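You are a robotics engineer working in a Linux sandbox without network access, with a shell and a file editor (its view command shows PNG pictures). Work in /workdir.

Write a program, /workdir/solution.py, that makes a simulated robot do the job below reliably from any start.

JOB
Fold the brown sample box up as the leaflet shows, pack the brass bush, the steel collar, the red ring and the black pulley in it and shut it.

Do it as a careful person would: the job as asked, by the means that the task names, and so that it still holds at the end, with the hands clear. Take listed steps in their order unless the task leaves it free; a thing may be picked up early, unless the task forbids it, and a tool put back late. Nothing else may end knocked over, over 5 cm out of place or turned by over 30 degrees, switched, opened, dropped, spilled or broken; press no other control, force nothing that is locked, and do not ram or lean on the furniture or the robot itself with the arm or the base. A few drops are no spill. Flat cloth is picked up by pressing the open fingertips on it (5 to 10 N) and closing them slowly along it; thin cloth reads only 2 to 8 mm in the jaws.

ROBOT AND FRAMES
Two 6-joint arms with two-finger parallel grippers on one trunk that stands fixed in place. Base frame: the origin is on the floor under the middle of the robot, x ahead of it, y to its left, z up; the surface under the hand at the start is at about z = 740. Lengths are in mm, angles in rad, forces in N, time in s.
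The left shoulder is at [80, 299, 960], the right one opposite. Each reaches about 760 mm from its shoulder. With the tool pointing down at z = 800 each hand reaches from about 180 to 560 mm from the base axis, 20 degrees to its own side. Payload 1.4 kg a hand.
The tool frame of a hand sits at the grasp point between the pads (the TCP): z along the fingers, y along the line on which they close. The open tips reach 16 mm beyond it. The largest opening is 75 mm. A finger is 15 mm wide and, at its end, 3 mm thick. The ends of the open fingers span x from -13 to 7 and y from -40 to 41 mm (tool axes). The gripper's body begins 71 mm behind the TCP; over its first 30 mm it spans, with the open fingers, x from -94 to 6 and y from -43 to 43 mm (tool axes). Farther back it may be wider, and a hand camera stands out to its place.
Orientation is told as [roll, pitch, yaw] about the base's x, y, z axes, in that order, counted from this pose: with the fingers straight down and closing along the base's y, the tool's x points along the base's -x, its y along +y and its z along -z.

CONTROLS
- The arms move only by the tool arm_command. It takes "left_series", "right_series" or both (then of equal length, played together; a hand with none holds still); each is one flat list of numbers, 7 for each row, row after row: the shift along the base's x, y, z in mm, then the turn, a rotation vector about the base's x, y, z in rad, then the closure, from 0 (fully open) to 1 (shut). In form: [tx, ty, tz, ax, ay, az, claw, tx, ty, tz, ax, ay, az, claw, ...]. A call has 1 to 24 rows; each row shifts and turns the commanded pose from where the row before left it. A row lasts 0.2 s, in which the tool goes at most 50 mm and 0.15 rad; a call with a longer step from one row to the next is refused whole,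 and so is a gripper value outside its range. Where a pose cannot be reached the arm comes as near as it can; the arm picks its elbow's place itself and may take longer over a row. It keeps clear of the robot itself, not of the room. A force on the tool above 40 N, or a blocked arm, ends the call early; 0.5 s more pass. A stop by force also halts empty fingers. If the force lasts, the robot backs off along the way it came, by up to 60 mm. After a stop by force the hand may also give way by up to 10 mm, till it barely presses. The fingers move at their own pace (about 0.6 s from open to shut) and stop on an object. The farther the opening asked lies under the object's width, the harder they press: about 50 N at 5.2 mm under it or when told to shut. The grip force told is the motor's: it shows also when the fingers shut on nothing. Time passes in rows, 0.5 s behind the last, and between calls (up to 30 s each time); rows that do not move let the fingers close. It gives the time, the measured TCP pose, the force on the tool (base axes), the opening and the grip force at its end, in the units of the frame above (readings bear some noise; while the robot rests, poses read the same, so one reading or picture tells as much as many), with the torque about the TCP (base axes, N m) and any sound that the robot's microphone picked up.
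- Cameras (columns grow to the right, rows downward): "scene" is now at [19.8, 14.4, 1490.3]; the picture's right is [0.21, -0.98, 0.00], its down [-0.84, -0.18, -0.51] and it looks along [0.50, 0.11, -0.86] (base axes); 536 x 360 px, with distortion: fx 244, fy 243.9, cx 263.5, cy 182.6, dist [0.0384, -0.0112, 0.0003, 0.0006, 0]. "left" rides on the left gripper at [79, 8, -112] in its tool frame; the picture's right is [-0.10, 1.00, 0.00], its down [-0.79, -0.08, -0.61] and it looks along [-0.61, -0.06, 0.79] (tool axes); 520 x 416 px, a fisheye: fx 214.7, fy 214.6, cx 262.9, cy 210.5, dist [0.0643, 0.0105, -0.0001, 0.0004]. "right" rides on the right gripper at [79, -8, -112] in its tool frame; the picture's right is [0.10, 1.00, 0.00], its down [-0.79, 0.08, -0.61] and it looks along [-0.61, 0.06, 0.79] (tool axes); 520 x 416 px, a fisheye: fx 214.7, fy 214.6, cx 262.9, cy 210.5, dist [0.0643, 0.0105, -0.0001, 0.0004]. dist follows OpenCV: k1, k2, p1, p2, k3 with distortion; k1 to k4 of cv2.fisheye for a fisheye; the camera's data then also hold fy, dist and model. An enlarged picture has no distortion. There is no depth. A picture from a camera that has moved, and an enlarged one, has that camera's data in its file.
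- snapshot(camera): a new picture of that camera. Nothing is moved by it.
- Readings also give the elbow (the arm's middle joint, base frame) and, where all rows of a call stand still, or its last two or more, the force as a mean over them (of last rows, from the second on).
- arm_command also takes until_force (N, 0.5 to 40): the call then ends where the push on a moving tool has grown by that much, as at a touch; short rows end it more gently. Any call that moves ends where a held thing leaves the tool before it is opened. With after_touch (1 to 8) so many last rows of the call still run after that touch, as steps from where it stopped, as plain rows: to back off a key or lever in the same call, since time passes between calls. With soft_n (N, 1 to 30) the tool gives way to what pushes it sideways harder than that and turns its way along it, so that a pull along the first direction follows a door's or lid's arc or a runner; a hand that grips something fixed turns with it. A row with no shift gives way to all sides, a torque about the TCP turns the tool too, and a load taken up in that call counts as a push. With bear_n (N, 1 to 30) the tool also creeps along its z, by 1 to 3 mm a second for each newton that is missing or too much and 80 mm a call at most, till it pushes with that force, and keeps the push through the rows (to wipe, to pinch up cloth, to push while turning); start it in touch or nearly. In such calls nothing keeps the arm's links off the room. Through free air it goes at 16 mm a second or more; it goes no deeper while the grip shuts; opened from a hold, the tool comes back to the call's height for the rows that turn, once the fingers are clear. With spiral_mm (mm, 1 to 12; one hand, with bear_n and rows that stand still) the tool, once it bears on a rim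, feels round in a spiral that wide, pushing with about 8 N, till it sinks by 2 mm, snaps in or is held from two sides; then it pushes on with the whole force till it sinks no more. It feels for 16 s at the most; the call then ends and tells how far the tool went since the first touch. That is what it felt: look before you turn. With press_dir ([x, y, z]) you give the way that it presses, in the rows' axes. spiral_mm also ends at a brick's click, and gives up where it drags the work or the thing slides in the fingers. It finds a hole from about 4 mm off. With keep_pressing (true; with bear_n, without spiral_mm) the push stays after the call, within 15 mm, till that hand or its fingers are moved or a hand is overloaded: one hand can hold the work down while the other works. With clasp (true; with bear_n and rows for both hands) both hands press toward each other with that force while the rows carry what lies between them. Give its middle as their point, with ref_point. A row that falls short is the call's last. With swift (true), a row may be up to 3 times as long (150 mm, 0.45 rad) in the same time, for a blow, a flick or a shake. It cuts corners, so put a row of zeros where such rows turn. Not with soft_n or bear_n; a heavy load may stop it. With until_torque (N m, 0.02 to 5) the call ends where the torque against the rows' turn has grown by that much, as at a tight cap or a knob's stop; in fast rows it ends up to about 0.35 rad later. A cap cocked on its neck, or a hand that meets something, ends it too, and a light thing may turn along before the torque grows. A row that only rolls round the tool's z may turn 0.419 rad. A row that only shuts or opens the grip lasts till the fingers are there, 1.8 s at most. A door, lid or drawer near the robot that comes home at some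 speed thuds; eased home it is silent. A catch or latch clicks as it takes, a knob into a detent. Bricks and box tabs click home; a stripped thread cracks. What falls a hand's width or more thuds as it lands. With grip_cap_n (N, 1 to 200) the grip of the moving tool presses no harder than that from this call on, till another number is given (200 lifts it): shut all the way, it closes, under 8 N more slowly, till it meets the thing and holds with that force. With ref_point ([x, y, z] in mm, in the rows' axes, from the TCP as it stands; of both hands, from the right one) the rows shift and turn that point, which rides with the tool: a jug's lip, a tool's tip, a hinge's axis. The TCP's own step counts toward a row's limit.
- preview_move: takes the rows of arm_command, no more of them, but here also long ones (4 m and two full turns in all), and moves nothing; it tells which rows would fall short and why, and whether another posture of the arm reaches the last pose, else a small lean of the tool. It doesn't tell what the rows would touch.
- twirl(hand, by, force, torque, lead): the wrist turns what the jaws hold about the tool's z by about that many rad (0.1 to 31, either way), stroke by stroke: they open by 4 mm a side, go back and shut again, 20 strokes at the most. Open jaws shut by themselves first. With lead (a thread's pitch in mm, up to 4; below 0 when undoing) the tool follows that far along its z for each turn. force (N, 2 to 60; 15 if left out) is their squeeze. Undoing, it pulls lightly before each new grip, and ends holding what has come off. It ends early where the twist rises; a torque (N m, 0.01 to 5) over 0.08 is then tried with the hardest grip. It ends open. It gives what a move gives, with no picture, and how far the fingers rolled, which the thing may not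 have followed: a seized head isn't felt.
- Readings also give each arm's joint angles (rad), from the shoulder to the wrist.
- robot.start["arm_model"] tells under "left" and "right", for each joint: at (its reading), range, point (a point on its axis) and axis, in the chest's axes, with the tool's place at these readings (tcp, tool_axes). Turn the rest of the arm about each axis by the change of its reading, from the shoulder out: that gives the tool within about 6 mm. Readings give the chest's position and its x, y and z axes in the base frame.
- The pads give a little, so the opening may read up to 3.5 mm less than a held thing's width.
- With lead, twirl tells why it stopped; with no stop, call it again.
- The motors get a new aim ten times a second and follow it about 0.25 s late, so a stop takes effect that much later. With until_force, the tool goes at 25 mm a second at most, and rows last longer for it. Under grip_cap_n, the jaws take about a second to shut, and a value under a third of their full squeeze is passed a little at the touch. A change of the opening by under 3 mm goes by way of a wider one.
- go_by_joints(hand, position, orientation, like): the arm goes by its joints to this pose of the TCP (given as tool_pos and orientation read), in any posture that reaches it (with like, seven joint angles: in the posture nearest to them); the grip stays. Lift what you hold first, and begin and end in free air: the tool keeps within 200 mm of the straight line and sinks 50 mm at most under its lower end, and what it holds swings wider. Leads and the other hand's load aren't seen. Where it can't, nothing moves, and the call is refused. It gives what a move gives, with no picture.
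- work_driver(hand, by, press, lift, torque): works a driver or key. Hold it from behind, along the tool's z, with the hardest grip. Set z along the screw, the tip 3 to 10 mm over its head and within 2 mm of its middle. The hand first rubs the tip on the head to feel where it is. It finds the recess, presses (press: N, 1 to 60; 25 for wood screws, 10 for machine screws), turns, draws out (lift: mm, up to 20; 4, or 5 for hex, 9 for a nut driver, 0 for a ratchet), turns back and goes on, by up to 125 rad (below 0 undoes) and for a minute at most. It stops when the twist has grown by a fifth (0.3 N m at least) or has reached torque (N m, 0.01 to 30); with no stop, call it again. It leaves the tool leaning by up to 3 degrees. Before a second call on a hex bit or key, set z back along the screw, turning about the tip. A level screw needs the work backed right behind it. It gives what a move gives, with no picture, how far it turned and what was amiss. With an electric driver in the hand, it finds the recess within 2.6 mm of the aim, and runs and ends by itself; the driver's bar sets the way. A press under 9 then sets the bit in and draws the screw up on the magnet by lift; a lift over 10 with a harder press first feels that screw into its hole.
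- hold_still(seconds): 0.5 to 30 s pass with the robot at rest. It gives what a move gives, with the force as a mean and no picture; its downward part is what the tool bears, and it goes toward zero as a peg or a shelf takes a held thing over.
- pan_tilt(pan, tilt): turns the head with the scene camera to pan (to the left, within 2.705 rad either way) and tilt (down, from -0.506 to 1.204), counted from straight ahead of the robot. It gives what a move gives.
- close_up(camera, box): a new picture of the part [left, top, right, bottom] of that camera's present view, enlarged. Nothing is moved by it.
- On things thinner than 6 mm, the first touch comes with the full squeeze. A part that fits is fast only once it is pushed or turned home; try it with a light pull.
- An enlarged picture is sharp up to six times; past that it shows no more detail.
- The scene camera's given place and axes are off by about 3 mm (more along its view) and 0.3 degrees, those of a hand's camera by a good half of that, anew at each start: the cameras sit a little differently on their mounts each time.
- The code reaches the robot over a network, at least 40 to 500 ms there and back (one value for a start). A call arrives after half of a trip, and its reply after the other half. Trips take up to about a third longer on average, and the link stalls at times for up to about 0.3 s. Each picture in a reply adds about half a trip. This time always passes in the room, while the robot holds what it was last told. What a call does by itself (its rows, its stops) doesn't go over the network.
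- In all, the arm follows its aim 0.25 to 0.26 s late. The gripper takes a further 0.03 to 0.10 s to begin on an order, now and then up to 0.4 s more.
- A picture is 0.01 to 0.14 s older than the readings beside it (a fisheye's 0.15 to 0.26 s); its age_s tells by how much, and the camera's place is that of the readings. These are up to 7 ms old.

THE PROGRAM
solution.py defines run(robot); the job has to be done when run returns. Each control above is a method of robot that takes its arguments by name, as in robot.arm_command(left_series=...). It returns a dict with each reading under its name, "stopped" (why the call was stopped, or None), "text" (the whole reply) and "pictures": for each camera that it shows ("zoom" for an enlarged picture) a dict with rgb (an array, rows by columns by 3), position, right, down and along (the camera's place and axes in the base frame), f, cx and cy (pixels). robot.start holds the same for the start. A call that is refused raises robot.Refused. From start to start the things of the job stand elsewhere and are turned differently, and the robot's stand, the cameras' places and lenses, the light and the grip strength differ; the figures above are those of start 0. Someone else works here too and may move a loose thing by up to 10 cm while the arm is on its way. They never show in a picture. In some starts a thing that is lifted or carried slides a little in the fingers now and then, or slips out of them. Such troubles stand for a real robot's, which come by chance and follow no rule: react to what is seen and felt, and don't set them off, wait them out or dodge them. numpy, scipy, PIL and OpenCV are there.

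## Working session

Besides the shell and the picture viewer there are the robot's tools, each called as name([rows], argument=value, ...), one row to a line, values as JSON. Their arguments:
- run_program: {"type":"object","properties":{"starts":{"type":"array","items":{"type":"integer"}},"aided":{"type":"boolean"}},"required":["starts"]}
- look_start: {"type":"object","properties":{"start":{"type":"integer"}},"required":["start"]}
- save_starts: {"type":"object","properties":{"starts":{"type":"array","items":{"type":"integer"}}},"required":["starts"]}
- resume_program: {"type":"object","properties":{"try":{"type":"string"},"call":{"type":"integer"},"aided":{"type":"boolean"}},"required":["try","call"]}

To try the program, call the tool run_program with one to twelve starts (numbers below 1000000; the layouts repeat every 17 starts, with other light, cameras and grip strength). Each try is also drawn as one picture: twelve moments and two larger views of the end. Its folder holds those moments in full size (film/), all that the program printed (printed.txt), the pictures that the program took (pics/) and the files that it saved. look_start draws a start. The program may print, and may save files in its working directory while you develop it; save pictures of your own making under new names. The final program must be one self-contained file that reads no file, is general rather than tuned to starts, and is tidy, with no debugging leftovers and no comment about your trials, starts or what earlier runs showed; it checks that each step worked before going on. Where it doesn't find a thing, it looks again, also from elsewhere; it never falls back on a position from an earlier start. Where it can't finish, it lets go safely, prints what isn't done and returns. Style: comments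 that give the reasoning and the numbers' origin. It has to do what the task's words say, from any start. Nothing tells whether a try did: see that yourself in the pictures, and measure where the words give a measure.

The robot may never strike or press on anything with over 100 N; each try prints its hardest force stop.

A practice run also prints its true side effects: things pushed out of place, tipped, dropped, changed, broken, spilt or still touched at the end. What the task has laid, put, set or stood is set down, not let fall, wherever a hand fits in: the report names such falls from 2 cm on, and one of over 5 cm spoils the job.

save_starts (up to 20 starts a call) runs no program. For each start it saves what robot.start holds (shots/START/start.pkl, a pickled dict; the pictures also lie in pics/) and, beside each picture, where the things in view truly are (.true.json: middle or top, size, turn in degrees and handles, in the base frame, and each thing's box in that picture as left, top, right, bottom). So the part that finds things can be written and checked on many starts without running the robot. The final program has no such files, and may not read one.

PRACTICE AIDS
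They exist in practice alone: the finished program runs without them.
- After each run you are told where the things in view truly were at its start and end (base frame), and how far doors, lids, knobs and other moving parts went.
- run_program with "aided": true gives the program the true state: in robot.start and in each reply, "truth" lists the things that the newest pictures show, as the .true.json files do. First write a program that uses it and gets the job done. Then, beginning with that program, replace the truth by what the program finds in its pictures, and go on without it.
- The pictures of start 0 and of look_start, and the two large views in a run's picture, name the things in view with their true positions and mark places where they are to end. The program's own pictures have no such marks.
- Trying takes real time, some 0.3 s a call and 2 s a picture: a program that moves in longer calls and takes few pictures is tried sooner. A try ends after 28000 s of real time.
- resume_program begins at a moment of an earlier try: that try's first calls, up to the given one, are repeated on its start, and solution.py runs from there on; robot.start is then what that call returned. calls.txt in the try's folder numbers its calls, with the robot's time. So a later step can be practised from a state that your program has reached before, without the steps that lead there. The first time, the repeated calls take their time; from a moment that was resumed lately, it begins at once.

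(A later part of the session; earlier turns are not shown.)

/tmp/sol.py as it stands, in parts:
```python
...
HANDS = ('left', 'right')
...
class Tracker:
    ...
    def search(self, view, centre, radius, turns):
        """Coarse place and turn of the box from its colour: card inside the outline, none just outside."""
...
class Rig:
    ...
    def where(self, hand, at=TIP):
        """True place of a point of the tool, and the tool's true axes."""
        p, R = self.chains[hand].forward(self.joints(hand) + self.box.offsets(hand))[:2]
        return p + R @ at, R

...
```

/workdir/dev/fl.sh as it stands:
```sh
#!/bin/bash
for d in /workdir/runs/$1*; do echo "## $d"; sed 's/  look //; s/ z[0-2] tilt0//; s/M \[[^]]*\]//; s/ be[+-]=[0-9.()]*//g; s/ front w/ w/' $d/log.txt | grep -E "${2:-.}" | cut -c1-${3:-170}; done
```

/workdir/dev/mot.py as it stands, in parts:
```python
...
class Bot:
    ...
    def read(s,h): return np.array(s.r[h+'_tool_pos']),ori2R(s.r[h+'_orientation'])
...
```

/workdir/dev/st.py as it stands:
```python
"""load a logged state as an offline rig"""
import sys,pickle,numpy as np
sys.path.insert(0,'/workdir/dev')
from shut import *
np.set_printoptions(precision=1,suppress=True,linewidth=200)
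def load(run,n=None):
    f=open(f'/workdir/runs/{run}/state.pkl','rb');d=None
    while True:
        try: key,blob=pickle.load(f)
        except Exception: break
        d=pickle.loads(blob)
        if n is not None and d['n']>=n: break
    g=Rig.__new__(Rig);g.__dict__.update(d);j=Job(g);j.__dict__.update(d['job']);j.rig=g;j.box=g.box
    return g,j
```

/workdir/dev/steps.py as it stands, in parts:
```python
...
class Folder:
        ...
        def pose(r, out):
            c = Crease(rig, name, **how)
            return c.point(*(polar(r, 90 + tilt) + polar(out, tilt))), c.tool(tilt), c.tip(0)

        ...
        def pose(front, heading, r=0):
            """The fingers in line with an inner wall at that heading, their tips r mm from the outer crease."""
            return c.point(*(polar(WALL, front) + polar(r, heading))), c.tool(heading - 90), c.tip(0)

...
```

```bash
cd /workdir/runs; awk '/#43[0-9]|#44[0-9]/{f=1} f{print} / 510 |#51[0-9]/{exit}' 094_start213/log.txt | sed 's/  look //; s/ z[0-2] tilt0//; s/s+=.*ll=/ /; s/s+=[^w]*//' | cut -c1-170 | head -50; echo; awk '/#42[0-9]|#43[0-9]/{f=1} f{print} /#50[0-9]/{exit}' 094_start215/log.txt | sed 's/  look //; s/ z[0-2] tilt0//; s/s+=[^w]*//' | cut -c1-170 | head -50; cd ../dev;  PYTHONPATH=.:$PYTHONPATH python3 t48.py 094 | head -20
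```

```text
right 1.00 #430 t740 box 407,129,180 (true 403,132,181) fr=89(90) to=79(80) in=100(99) w+=74(73) s-=90(89) fe-=90(90) be-=76(76) w-=4(1)
right 1.00 #432 t743 box 407,130,180 (true 403,132,181) fr=89(90) to=79(80) in=100(99) w+=74(73) s-=90(89) fe-=90(90) be-=76(76) w-=3(1)
    437 shut wing- w57.1 g0 F [-0.2  1.2 19.8] M [-0.8 -4.5  0.1] 
    439 held wing- w50.7 g9 F [-0.1  0.3 22.5] M [-0.8  7.4 -0.8] w-=24.2
right 0.99 #443 t760 box 409,130,180 (true 405,132,181) fr=90(90) to=79(80) in=100(99) w+=74(73) s-=90(89) fe-=90(90) be-=76(76) w-=11(9)
right 1.00 #445 t762 box 409,130,180 (true 405,132,181) fr=90(90) to=79(80) in=100(99) w+=74(73) s-=89(89) fe-=90(90) be-=76(76) w-=10(9)
    451 shut wing- w44.2 g6 F [ 0.2  0.  13. ] M [0.1 2.5 0.1] w-=8.5
    453 held wing- w35.4 g11 F [-5.3 -2.2 17.9] M [-0.2  3.6 -0.6] w-=60.3
    457 shut wing- w35.5 g7 F [ 1.9  1.  12.4] M [-0.4  2.3  0. ] w-=25.5
    459 held wing- w33.0 g10 F [-5.4 -2.4 17.8] M [0.4 3.  0.1] w-=77.4
right 1.00 #463 t796 box 411,129,181 (true 406,131,183) fr=90(90) to=79(80) in=100(99) w+=74(73) s-=90(89) fe-=90(90) be-=75(76) w-=40(39)
right 1.00 #465 t799 box 411,129,181 (true 406,131,183) fr=91(90) to=79(80) in=100(99) w+=74(73) s-=90(89) fe-=90(90) be-=75(76) w-=40(39)
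   > 468 stopped in row 6 (right hand): the held thing left the tool; the commanded pose is now the measured one
   > 469 stopped in row 1 (right hand): the held thing left the tool; the commanded pose is now the measured one
   > 470 stopped in row 1 (right hand): the held thing left the tool; the commanded pose is now the measured one
   > 471 stopped in row 1 (right hand): the held thing left the tool; the commanded pose is now the measured one
    473 caught wing- w4.2 g0 F [-3.6 -2.1  0.8] M [ 0.2  0.3 -0.2] w-=34.4
    474 pinched wing- w0.0 g44 F [-0.8 -0.7 -0.4] M [0.2 0.  0. ] w-=34.4
  !! 474 lost wing-
right 1.00 #476 t813 box 412,131,180 (true 409,134,181) fr=90(90) to=79(80) in=100(99) w+=74(73) s-=90(89) fe-=90(90) be-=75(76) w-=35(34)
right 1.00 #478 t815 box 412,131,180 (true 409,134,181) fr=90(90) to=79(80) in=100(99) w+=73(73) s-=90(89) fe-=90(90) be-=75(76) w-=35(34)
    484 shut wing- w2.6 g32 F [ 0.8  2.4 12.6] M [0.6 1.8 0.9] w-=84.0
right 1.00 #487 t830 box 413,132,179 (true 409,135,181) fr=90(90) to=78(80) in=101(99) w+=73(73) s-=90(89) fe-=90(90) be-=75(76) w-=46(45)
left 0.99 #489 t834 box 415,132,179 (true 409,135,181) fr=89(90) to=78(80) in=101(99) w+=75(73) s-=90(89) fe-=90(90) be-=75(76) w-=46(45)
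right 0.92 #490 t834 box 415,132,179 (true 409,135,181) fr=89(90) to=77(80) in=101(99) w+=75(73) s-=90(89) fe-=90(90) be-=76(76) w-=46(45)
left 0.98 #494 t842 box 397,133,179 (true 392,136,180) fr=89(90) to=77(80) in=101(99) w+=75(73) s-=89(89) fe-=90(90) be-=76(76) w-=46(45)
left 0.99 #496 t844 box 390,132,179 (true 385,135,180) fr=89(90) to=78(80) in=101(99) w+=75(73) s-=89(89) fe-=90(90) be-=76(76) w-=46(45)
scene 1.00 #499 t850 box 390,131,180 (true 385,135,180) fr=89(90) to=78(80) in=101(99) w+=75(73) s-=89(89) fe-=90(90) be-=76(76) w-=46(45)
right 1.00 #501 t854 box 389,131,180 (true 385,135,180) fr=89(90) to=77(80) in=101(99) w+=75(73) s-=89(89) fe-=90(90) be-=76(76) w-=47(45)
   > 504 stopped in row 6 (right hand): the held thing left the tool; the commanded pose is now the measured one
    506 caught wing- w5.0 g8 F [0.5 1.1 4.7] M [ 0.1  1.  -0.4] w-=78.1
    507 pinched wing- w5.0 g9 F [3.6 1.4 1.3] M [-0.2  0.9 -0.1] w-=78.1
    510 over wing- w1.9 g58 F [-0.4 -0.6  3.5] M [-1.1 -0.5  0.4] w-=139.0

left 1.00 #422 t674 box 393,-130,0 (true 395,-134,0) fr=88(90) to=79(79) in=101(100) w+=10(8) s-=89(89) fe-=90(90) be-=77(76) w-=79(78)
left 1.00 #424 t676 box 393,-130,0 (true 395,-134,0) fr=88(90) to=79(79) in=101(100) w+=9(8) s-=89(89) fe-=90(90) be-=77(76) w-=79(78)
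    430 shut wing+ w36.3 g7 F [-0.6  0.  10.8] M [0.2 2.2 0.3] w+=9.8
    432 held wing+ w35.9 g14 F [-6.3  2.1 18.6] M [1.1 3.6 0.7] w+=57.9
    436 shut wing+ w35.5 g7 F [ 1.9 -1.3 10.7] M [0.5 1.7 0.1] w+=26.6
    438 held wing+ w32.3 g10 F [-5.1  1.5 18.3] M [-0.1  2.6  0.8] w+=78.5
left 0.97 #442 t710 box 394,-129,356 (true 394,-132,355) fr=89(90) to=79(79) in=101(100) w+=42(40) s-=89(89) fe-=90(90) be-=76(76) w-=79(78)
left 1.00 #444 t712 box 393,-129,356 (true 394,-132,355) fr=88(90) to=79(79) in=102(100) w+=42(40) s-=89(89) fe-=90(90) be-=77(76) w-=79(78)
   > 447 stopped in row 6 (left hand): the held thing left the tool; the commanded pose is now the measured one
   > 448 stopped in row 1 (left hand): the held thing left the tool; the commanded pose is now the measured one
   > 449 stopped in row 1 (left hand): the held thing left the tool; the commanded pose is now the measured one
   > 450 stopped in row 1 (left hand): the held thing left the tool; the commanded pose is now the measured one
   > 451 stopped in row 1 (left hand): the held thing left the tool; the commanded pose is now the measured one
   > 452 stopped in row 1 (left hand): the held thing left the tool; the commanded pose is now the measured one
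   > 453 stopped in row 1 (left hand): the held thing left the tool; the commanded pose is now the measured one
   > 454 stopped in row 1 (left hand): the held thing left the tool; the commanded pose is now the measured one
   > 455 stopped in row 1 (left hand): the held thing left the tool; the commanded pose is now the measured one
   > 456 stopped in row 1 (left hand): the held thing left the tool; the commanded pose is now the measured one
   > 457 stopped in row 1 (left hand): the held thing left the tool; the commanded pose is now the measured one
   > 458 stopped in row 1 (left hand): the held thing left the tool; the commanded pose is now the measured one
   > 459 stopped in row 1 (left hand): the held thing left the tool; the commanded pose is now the measured one
    461 caught wing+ w4.8 g7 F [-3.3  2.   1. ] M [0.1 0.4 0.1] w+=47.3
    462 pinched wing+ w4.6 g6 F [-0.7 -0.7  0.5] M [0.1 0.2 0. ] w+=49.4
   > 464 stopped in row 5 (left hand): the held thing left the tool; the commanded pose is now the measured one
    467 over wing+ w0.0 g42 F [ 0.7 -0.8  2.4] M [-0.7  0.3  0.1] w+=21.5
left 0.88 #471 t746 box 353,-150,7 (true 356,-155,7) fr=88(90) to=79(79) in=102(100) w+=67(36) s-=90(89) fe-=90(90) be-=76(76) w-=79(78)
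right 0.95 #473 t751 box 352,-152,7 (true 356,-155,7) fr=90(90) to=78(79) in=102(100) w+=67(36) s-=90(89) fe-=93(90) be-=77(76) w-=79(78)
left 0.98 #474 t751 box 352,-152,7 (true 356,-155,7) fr=90(90) to=77(79) in=102(100) w+=67(36) s-=90(89) fe-=94(90) be-=77(76) w-=79(78)
right 0.97 #478 t758 box 395,-136,4 (true 398,-139,4) fr=89(90) to=83(79) in=102(100) w+=66(36) s-=89(89) fe-=94(90) be-=77(76) w-=79(78)
right 0.97 #480 t760 box 391,-131,2 (true 396,-135,2) fr=89(90) to=85(79) in=102(100) w+=65(36) s-=89(89) fe-=94(90) be-=77(76) w-=79(78)
right 0.97 #482 t763 box 392,-132,2 (true 396,-135,2) fr=89(90) to=86(79) in=102(100) w+=64(36) s-=89(89) fe-=94(90) be-=77(76) w-=79(78)
scene 0.99 #485 t768 box 393,-133,2 (true 396,-135,2) fr=89(90) to=85(79) in=102(100) w+=63(36) s-=89(89) fe-=83(90) be-=76(76) w-=79(78)
left 0.91 #487 t772 box 393,-133,2 (true 396,-135,2) fr=89(90) to=85(79) in=102(100) w+=62(36) s-=89(89) fe-=83(90) be-=76(76) w-=79(78)
    490 caught wing+ w3.8 g0 F [ 3.6 -1.8 -0.9] M [0.2 0.2 0. ] w+=36.1
    491 pinched wing+ w0.0 g42 F [-0.1 -0.6 -0.2] M [-0.3 -0.2 -0.5] w+=36.1
  !! 491 lost wing+
left 0.99 #493 t781 box 394,-131,2 (true 396,-134,2) fr=89(90) to=85(79) in=102(100) w+=40(36) s-=89(89) fe-=83(90) be-=76(76) w-=79(78)
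left 1.00 #495 t783 box 394,-130,2 (true 396,-134,2) fr=89(90) to=85(79) in=102(100) w+=39(36) s-=89(89) fe-=83(90) be-=76(76) w-=79(78)
    498 caught wing+ w4.2 g15 F [-1.4  2.3  4.8] M [-0.6  1.4  0.2] w+=77.9
    499 pinched wing+ w4.0 g13 F [ 1.3 -0.7  1.3] M [-0.5  1.  -0.2] w+=79.8
    502 over wing+ w2.7 g6 F [-0.9  0.3  3.9] M [ 0.3  0.  -0.4] w+=138.4
left 1.00 #506 t800 box 396,-132,360 (true 403,-135,0) fr=89(90) to=85(79) in=102(100) w+=80(79) s-=89(89) fe-=83(90) be-=76(76) w-=79(78)
34.4 213 wing- far 40 39 pitch 20 [19.  11.8  2.1 18. ] w4.2 g0
36.1 215 wing+ far 62 36 pitch 1 [ 7.8 16.5 -4.2  8.4] w3.8 g0
47.3 215 wing+ far 42 40 pitch 9 [18.1 10.8  7.1 22.3] w4.8 g7
71.4 218 wing- far 44 42 pitch 0 [15.7 11.9  8.2 16.9] w8.7 g6
77.1 220 wing+ near 38 38 pitch 41 [ 16.9  11.2 -12.   25.3] w4.4 g10
77.9 215 wing+ far 39 36 pitch 1 [19.9 15.8  3.3 24. ] w4.2 g15
78.1 213 wing- far 47 45 pitch 1 [16.4 18.4  4.9 27.2] w5.0 g8
78.8 218 flap near 44 44 pitch 22 [13.8 13.3 -9.8 23.5] w4.6 g7
79.7 215 side- near 46 45 pitch 32 [ 18.8  16.  -14.6  24.5] w4.8 g6
80.3 213 flap near 44 43 pitch 11 [12.7 13.6 -9.3 23.7] w4.2 g7
80.3 218 wing+ near 41 40 pitch 31 [ 16.4  11.1 -14.6  22.5] w4.2 g8
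80.6 215 flap near 47 47 pitch 11 [13.4 11.2 -4.4 18.5] w4.8 g6
80.9 213 side+ near 42 41 pitch 41 [ 17.8  12.9 -15.3  22.5] w4.3 g6
81.1 217 side- far 44 44 pitch 0 [20.2 14.3  2.  23.9] w5.2 g6
81.2 217 side+ near 43 43 pitch 32 [ 20.1  12.7 -11.9  20.4] w4.6 g5
81.6 220 wing- far 43 41 pitch 1 [18.2 16.2  8.4 24.3] w4.8 g7
81.7 217 flap near 47 46 pitch 11 [13.3 12.4 -4.7 21.3] w4.7 g4
82.0 213 side- far 40 40 pitch 0 [21.7 12.9 -1.1 28.3] w4.8 g10
82.2 144 side+ near 39 39 pitch 32 [ 20.2  12.7 -14.9  24.5] w3.9 g6
82.4 216 wing- far 46 45 pitch 0 [15.3 11.7  1.7 15.6] w4.3 g3
```

```bash
cd /workdir/runs; cat > /tmp/s.py <<'E'
import glob,re
rows=[]
for f in sorted(glob.glob('09[014]_*/log.txt')):
    L=open(f).read().split('\n')
    for i,l in enumerate(L):
        t=l.split()
        if len(t)>3 and t[1]=='shut' and t[2]!='inner':
            n=t[2];ab={'wing':'w','side':'s','flap':'fl'}[n[:4]]+(n[4:] if n!='flap' else '')
            m=re.search(re.escape(' '+ab)+r'=([-\d.]+)',l);a=float(m[1]) if m else 0
            if a>29:
                held=None;rest=None
                for k in L[i+1:i+12]:
                    if ' held '+n in k and held is None:
                        m=re.search(re.escape(' '+ab)+r'=([-\d.]+)',k);held=(k.split()[3],m and m[1])
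                    if 'look' in k:
                        m=re.search(re.escape(' '+ab)+r'=([-\d]+)\(([-\d]+)',k);rest=m and (m[1],m[2]);break
                rows.append((a,f[:12],n,t[3],t[4],held,rest))
for r in sorted(rows): print(*r)
E
python3 /tmp/s.py | awk 'NR%2==0' | head -70
```

```text
29.1 091_start130 wing- w34.0 g11 ('w31.5', '76.5') ('42', '41')
29.3 091_start143 side+ w40.7 g6 ('w37.4', '83.0') ('45', '44')
29.7 090_start134 wing+ w33.8 g12 ('w30.1', '84.4') ('47', '45')
29.7 091_start149 flap w33.2 g9 ('w29.7', '85.7') ('47', '47')
29.8 094_start216 flap w33.7 g9 ('w30.1', '85.5') ('48', '47')
29.9 090_start134 flap w35.9 g8 ('w28.1', '88.2') ('49', '48')
29.9 091_start152 flap w34.0 g8 ('w30.7', '85.5') ('47', '46')
30.0 091_start147 flap w33.6 g9 ('w29.8', '85.2') ('47', '46')
30.1 091_start140 side- w39.5 g8 ('w36.1', '83.5') ('45', '46')
30.2 090_start124 flap w33.5 g9 ('w30.0', '86.0') ('47', '46')
30.2 091_start130 wing+ w33.4 g9 ('w28.3', '85.4') ('48', '47')
30.3 091_start148 flap w33.4 g9 ('w30.1', '85.2') ('47', '46')
30.5 094_start144 side- w39.8 g9 ('w35.2', '84.5') ('46', '46')
30.7 091_start147 wing+ w33.8 g8 ('w30.9', '82.8') ('47', '46')
30.7 094_start215 flap w33.2 g9 ('w29.6', '85.9') ('47', '47')
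31.0 090_start151 side- w39.3 g9 ('w35.6', '84.7') ('46', '46')
31.1 091_start150 wing- w33.6 g8 ('w30.2', '85.0') ('47', '46')
31.2 094_start220 side- w39.6 g11 ('w35.8', '84.9') ('46', '47')
31.4 091_start152 wing- w32.9 g6 ('w28.9', '86.9') ('48', '47')
31.8 090_start141 wing+ w32.9 g7 ('w29.9', '84.6') ('47', '46')
31.9 094_start218 side- w39.1 g7 ('w2.7', '133.5') ('71', '72')
32.5 090_start128 side+ w39.2 g11 ('w35.7', '86.9') ('48', '48')
32.7 091_start145 side+ w38.9 g9 ('w36.5', '80.6') ('44', '43')
33.1 091_start143 wing+ w32.4 g11 ('w28.4', '88.8') ('50', '48')
33.3 090_start141 side+ w38.0 g11 ('w32.5', '89.5') ('49', '48')
34.3 090_start120 side- w37.9 g9 ('w2.9', '133.2') ('68', '69')
34.8 091_start149 side+ w38.8 g11 ('w34.6', '83.0') ('45', '45')
35.1 094_start216 side+ w37.7 g6 ('w2.7', '134.1') ('75', '75')
36.3 094_start219 side+ w37.0 g10 ('w35.0', '77.3') ('41', '41')
36.5 091_start140 wing+ w31.1 g10 ('w2.5', '137.4') ('77', '77')
37.0 094_start144 wing- w30.9 g11 ('w6.8', '125.3') ('71', '71')
40.2 091_start144 wing+ w29.0 g13 ('w23.7', '92.7') ('52', '51')
42.4 094_start144 flap w28.2 g5 ('w7.3', '124.8') ('71', '70')
43.6 091_start145 wing+ w27.4 g12 ('w2.6', '123.2') ('68', '67')
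44.1 091_start130 wing- w27.6 g11 ('w2.5', '124.9') ('68', '67')
45.2 094_start144 wing+ w27.4 g10 ('w2.3', '124.6') ('68', '67')
48.3 090_start142 wing+ w25.5 g5 ('w4.1', '127.7') ('74', '72')
62.7 094_start219 wing- w16.5 g6 ('w10.6', '119.6') ('67', '67')
69.2 091_start148 side+ w14.2 g5 None ('34', '34')
81.1 094_start213 side- w3.5 g9 None ('40', '40')
82.4 091_start148 side- w2.8 g12 None ('42', '42')
83.1 091_start144 wing- w2.3 g28 None ('44', '42')
83.7 091_start148 side+ w2.8 g12 None ('44', '43')
84.0 094_start213 wing- w2.6 g32 None ('46', '45')
```

```bash
cd /workdir/runs; for r in 094_start213 094_start216; do grep -B9 -A3 "TROUBLE" $r/log.txt | sed 's/  look //; s/ z[0-2] tilt0//' | cut -c1-150; grep TROUBLE $r/log.txt | sed 's/.*@//'; done
```

```text
    80 shut side+ w61.6 g9 F [-4.  -1.5 21.1] M [-0.4 -7.  -0.9] 
    82 held side+ w59.5 g13 F [-1.2 -1.  24.9] M [-0.6 -9.  -0.9] s+=25.5
left 0.99 #86 t135 box 397,134,179 (true 390,134,180) s+=9(8)
left 0.98 #88 t138 box 397,133,179 (true 390,134,180) s+=9(8)
    93 shut side+ w47.5 g9 F [-1.   2.2 15.8] M [-0.1 -4.1  0.3] s+=8.5
    95 held side+ w43.0 g10 F [ 0.2  0.1 13.7] M [-0.1 -3.1 -1.1] s+=54.2
    99 shut side+ w42.4 g13 F [-2.   2.5 20.5] M [-0.4 -5.2 -0.6] s+=24.4
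    101 held side+ w39.8 g12 F [-1.3  1.5 13.7] M [-1.5 -2.2 -1.2] s+=71.4
   > 105 stopped in row 1 (left hand): the force on the tool passed its limit at 40 N (the readings are from after the stop); the commanded pose is no
  !! 106 TROUBLE Trouble('stopped in row 1 (left hand): the force on the tool passed its limit at 40 N (the readings are from after the stop); the com
scene 0.93 #117 t187 box 400,162,177 (true 393,164,177) s+=9(42)
left 0.99 #117 t187 box 403,164,176 (true 393,164,177) s+=38(42)
right 0.98 #117 t187 box 401,161,176 (true 393,164,177) s+=39(42)
 sides:205 stand_up:200 roll:271 grip:176 move:153
    70 part brass bush left [684.1 307.9  -0. ] err [-8.9  8.9] true z (10.0, 0)
    75 gripped brass bush w27.0 g51 F [0.  0.8 3.6] M [0.5 0.8 0.2] 
    79 set 2.2 brass bush w27.0 g50 F [-0.2 -0.5  2.5] M [0.2 0.1 0.2] 
  !! 83 brass bush left 1.00
    83 part brass bush left [472.  407.1  -0. ] err [-11.   11.1] true z (10.0, 0)
left 0.99 #85 t128 box 485,122,168 (true 492,115,167) 
right 0.99 #86 t128 box 485,122,168 (true 492,115,167) 
left 0.99 #90 t136 box 400,131,175 (true 415,123,174) 
   > 91 stopped in row 5 (left hand): the force on the tool passed its limit at 40 N (the readings are from after the stop); the commanded pose is now
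  !! 91 TROUBLE Trouble('stopped in row 5 (left hand): the force on the tool passed its limit at 40 N (the readings are from after the stop); the comm
scene 0.96 #102 t152 box 403,128,176 (true 411,122,175) 
left 0.98 #102 t152 box 403,128,176 (true 411,122,175) 
right 0.98 #102 t152 box 403,128,176 (true 411,122,175) 
 sides:205 stand_up:199 bring:189 drag:159 move:153
```

```bash
cd /workdir/dev; cat > /tmp/q.py <<'E'
from st import *
for n in range(84,95):
    g,j=load('094_start216',n)
    print(g.n,g.box.pose[:2],*[(h,g.where(h)[0],np.array(g.reply[h+'_force']),g.sent[h][0]-np.array(g.reply[h+'_tool_pos'])) for h in HANDS])
E
PYTHONPATH=.:$PYTHONPATH python3 /tmp/q.py | sed 's/array//g'; sed -n 84,93p ../runs/094_start216/calls.txt; grep -E "^ +> " ../runs/094_start216/log.txt | head -8 | cut -c1-260
```

```text
84 [487.7 121.6] ('left', ([473.9, 274.7, 778.2]), ([-0.9, -0.5, -0.4]), ([-0.8, -1.5, -2.8])) ('right', ([385.4, -92.4, 771.6]), ([ 0.3,  0.1, -0.1]), ([-1.7,  2.1, -3.8]))
85 [484.9 121.8] ('left', ([474.5, 274.1, 784.3]), ([-0.9, -0.5, -0.4]), ([-0.8, -1.5, -2.8])) ('right', ([384.5, -93. , 772.1]), ([ 0.3,  0.1, -0.1]), ([-1.7,  2.1, -3.8]))
86 [484.7 121.7] ('left', ([474.4, 274. , 784.3]), ([-0.9, -0.5, -0.4]), ([-0.8, -1.5, -2.8])) ('right', ([386.6, -94.3, 771.9]), ([ 0.3,  0.1, -0.1]), ([-1.7,  2.1, -3.8]))
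87 [484.7 121.7] ('left', ([462.1, 270.8, 752. ]), ([-0.2, -0.8,  0. ]), ([-2.1, -2. , -2.7])) ('right', ([381. , -89.3, 752.4]), ([-0.8,  0. ,  1.2]), ([-1.3,  0.1, -4.1]))
88 [484.7 121.7] ('left', ([459.8, 273.2, 738.3]), ([-1.8,  0.5,  5.7]), ([ -3.5,   2.7, -15.2])) ('right', ([380., -94., 742.]), ([ 0.2, -0.7,  7.5]), ([ -7.2,  -6.4, -18.4]))
89 [386.3 132.3] ('left', ([332.8, 275.8, 740. ]), ([4. , 1.3, 6.2]), ([-28.1,  -0.3,  -8.3])) ('right', ([324.8, -99.2, 742.2]), ([ 2.1, -1.4,  8.9]), ([-27.4, -13.9, -17.2]))
90 [400.4 130.5] ('left', ([327.8, 275.4, 740.1]), ([4. , 1.3, 6.2]), ([-28.1,  -0.3,  -8.3])) ('right', ([324. , -98.6, 742.3]), ([ 2.1, -1.4,  8.9]), ([-27.4, -13.9, -17.2]))
91 [400.4 130.5] ('left', ([303.6, 267.3, 742. ]), ([0.7, 0.4, 0.6]), ([0., 0., 0.])) ('right', ([323.4, -97.2, 745.5]), ([ 0.7,  0.3, -0.2]), ([0., 0., 0.]))
92 [400.4 130.5] ('left', ([303.5, 269.1, 739.8]), ([-1.6, -1.5,  2.2]), ([-1.1, -2.8,  0.5])) ('right', ([326.1, -98.3, 744. ]), ([ 0. ,  0. , -0.2]), ([-2.5,  1. ,  1.4]))
93 [400.4 130.5] ('left', ([303.9, 263.8, 743.4]), ([-0.4,  0.2,  3.1]), ([-1.3,  2.2, -2.8])) ('right', ([326. , -98.3, 743.9]), ([-0.1, -0.7, -0.1]), ([-2.4,  1. ,  1.5]))
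94 [400.4 130.5] ('left', ([299.6, 292.5, 783.8]), ([-1.9, -1.5, -1.3]), ([ 3.4, -2.8,  6.2])) ('right', ([326. , -98.3, 743.9]), ([ 0.3, -0.5, -0.2]), ([-2.4,  1. ,  1.5]))
84 127.8 s arm_command
85 128.3 s snapshot
86 129.0 s snapshot
87 130.8 s arm_command
88 132.9 s arm_command
89 136.5 s arm_command
90 137.0 s snapshot
91 138.9 s arm_command
92 140.0 s arm_command
93 141.1 s arm_command
   > 91 stopped in row 5 (left hand): the force on the tool passed its limit at 40 N (the readings are from after the stop); the commanded pose is now the measured one
   > 184 stopped in row 6 (left hand): the held thing left the tool; the commanded pose is now the measured one
   > 308 stopped in row 8 (left hand): the held thing left the tool; the commanded pose is now the measured one
   > 323 heard: click, click
   > 414 stopped in row 6 (right hand): the held thing left the tool; the commanded pose is now the measured one
   > 461 stopped in row 6 (right hand): the held thing left the tool; the commanded pose is now the measured one
```

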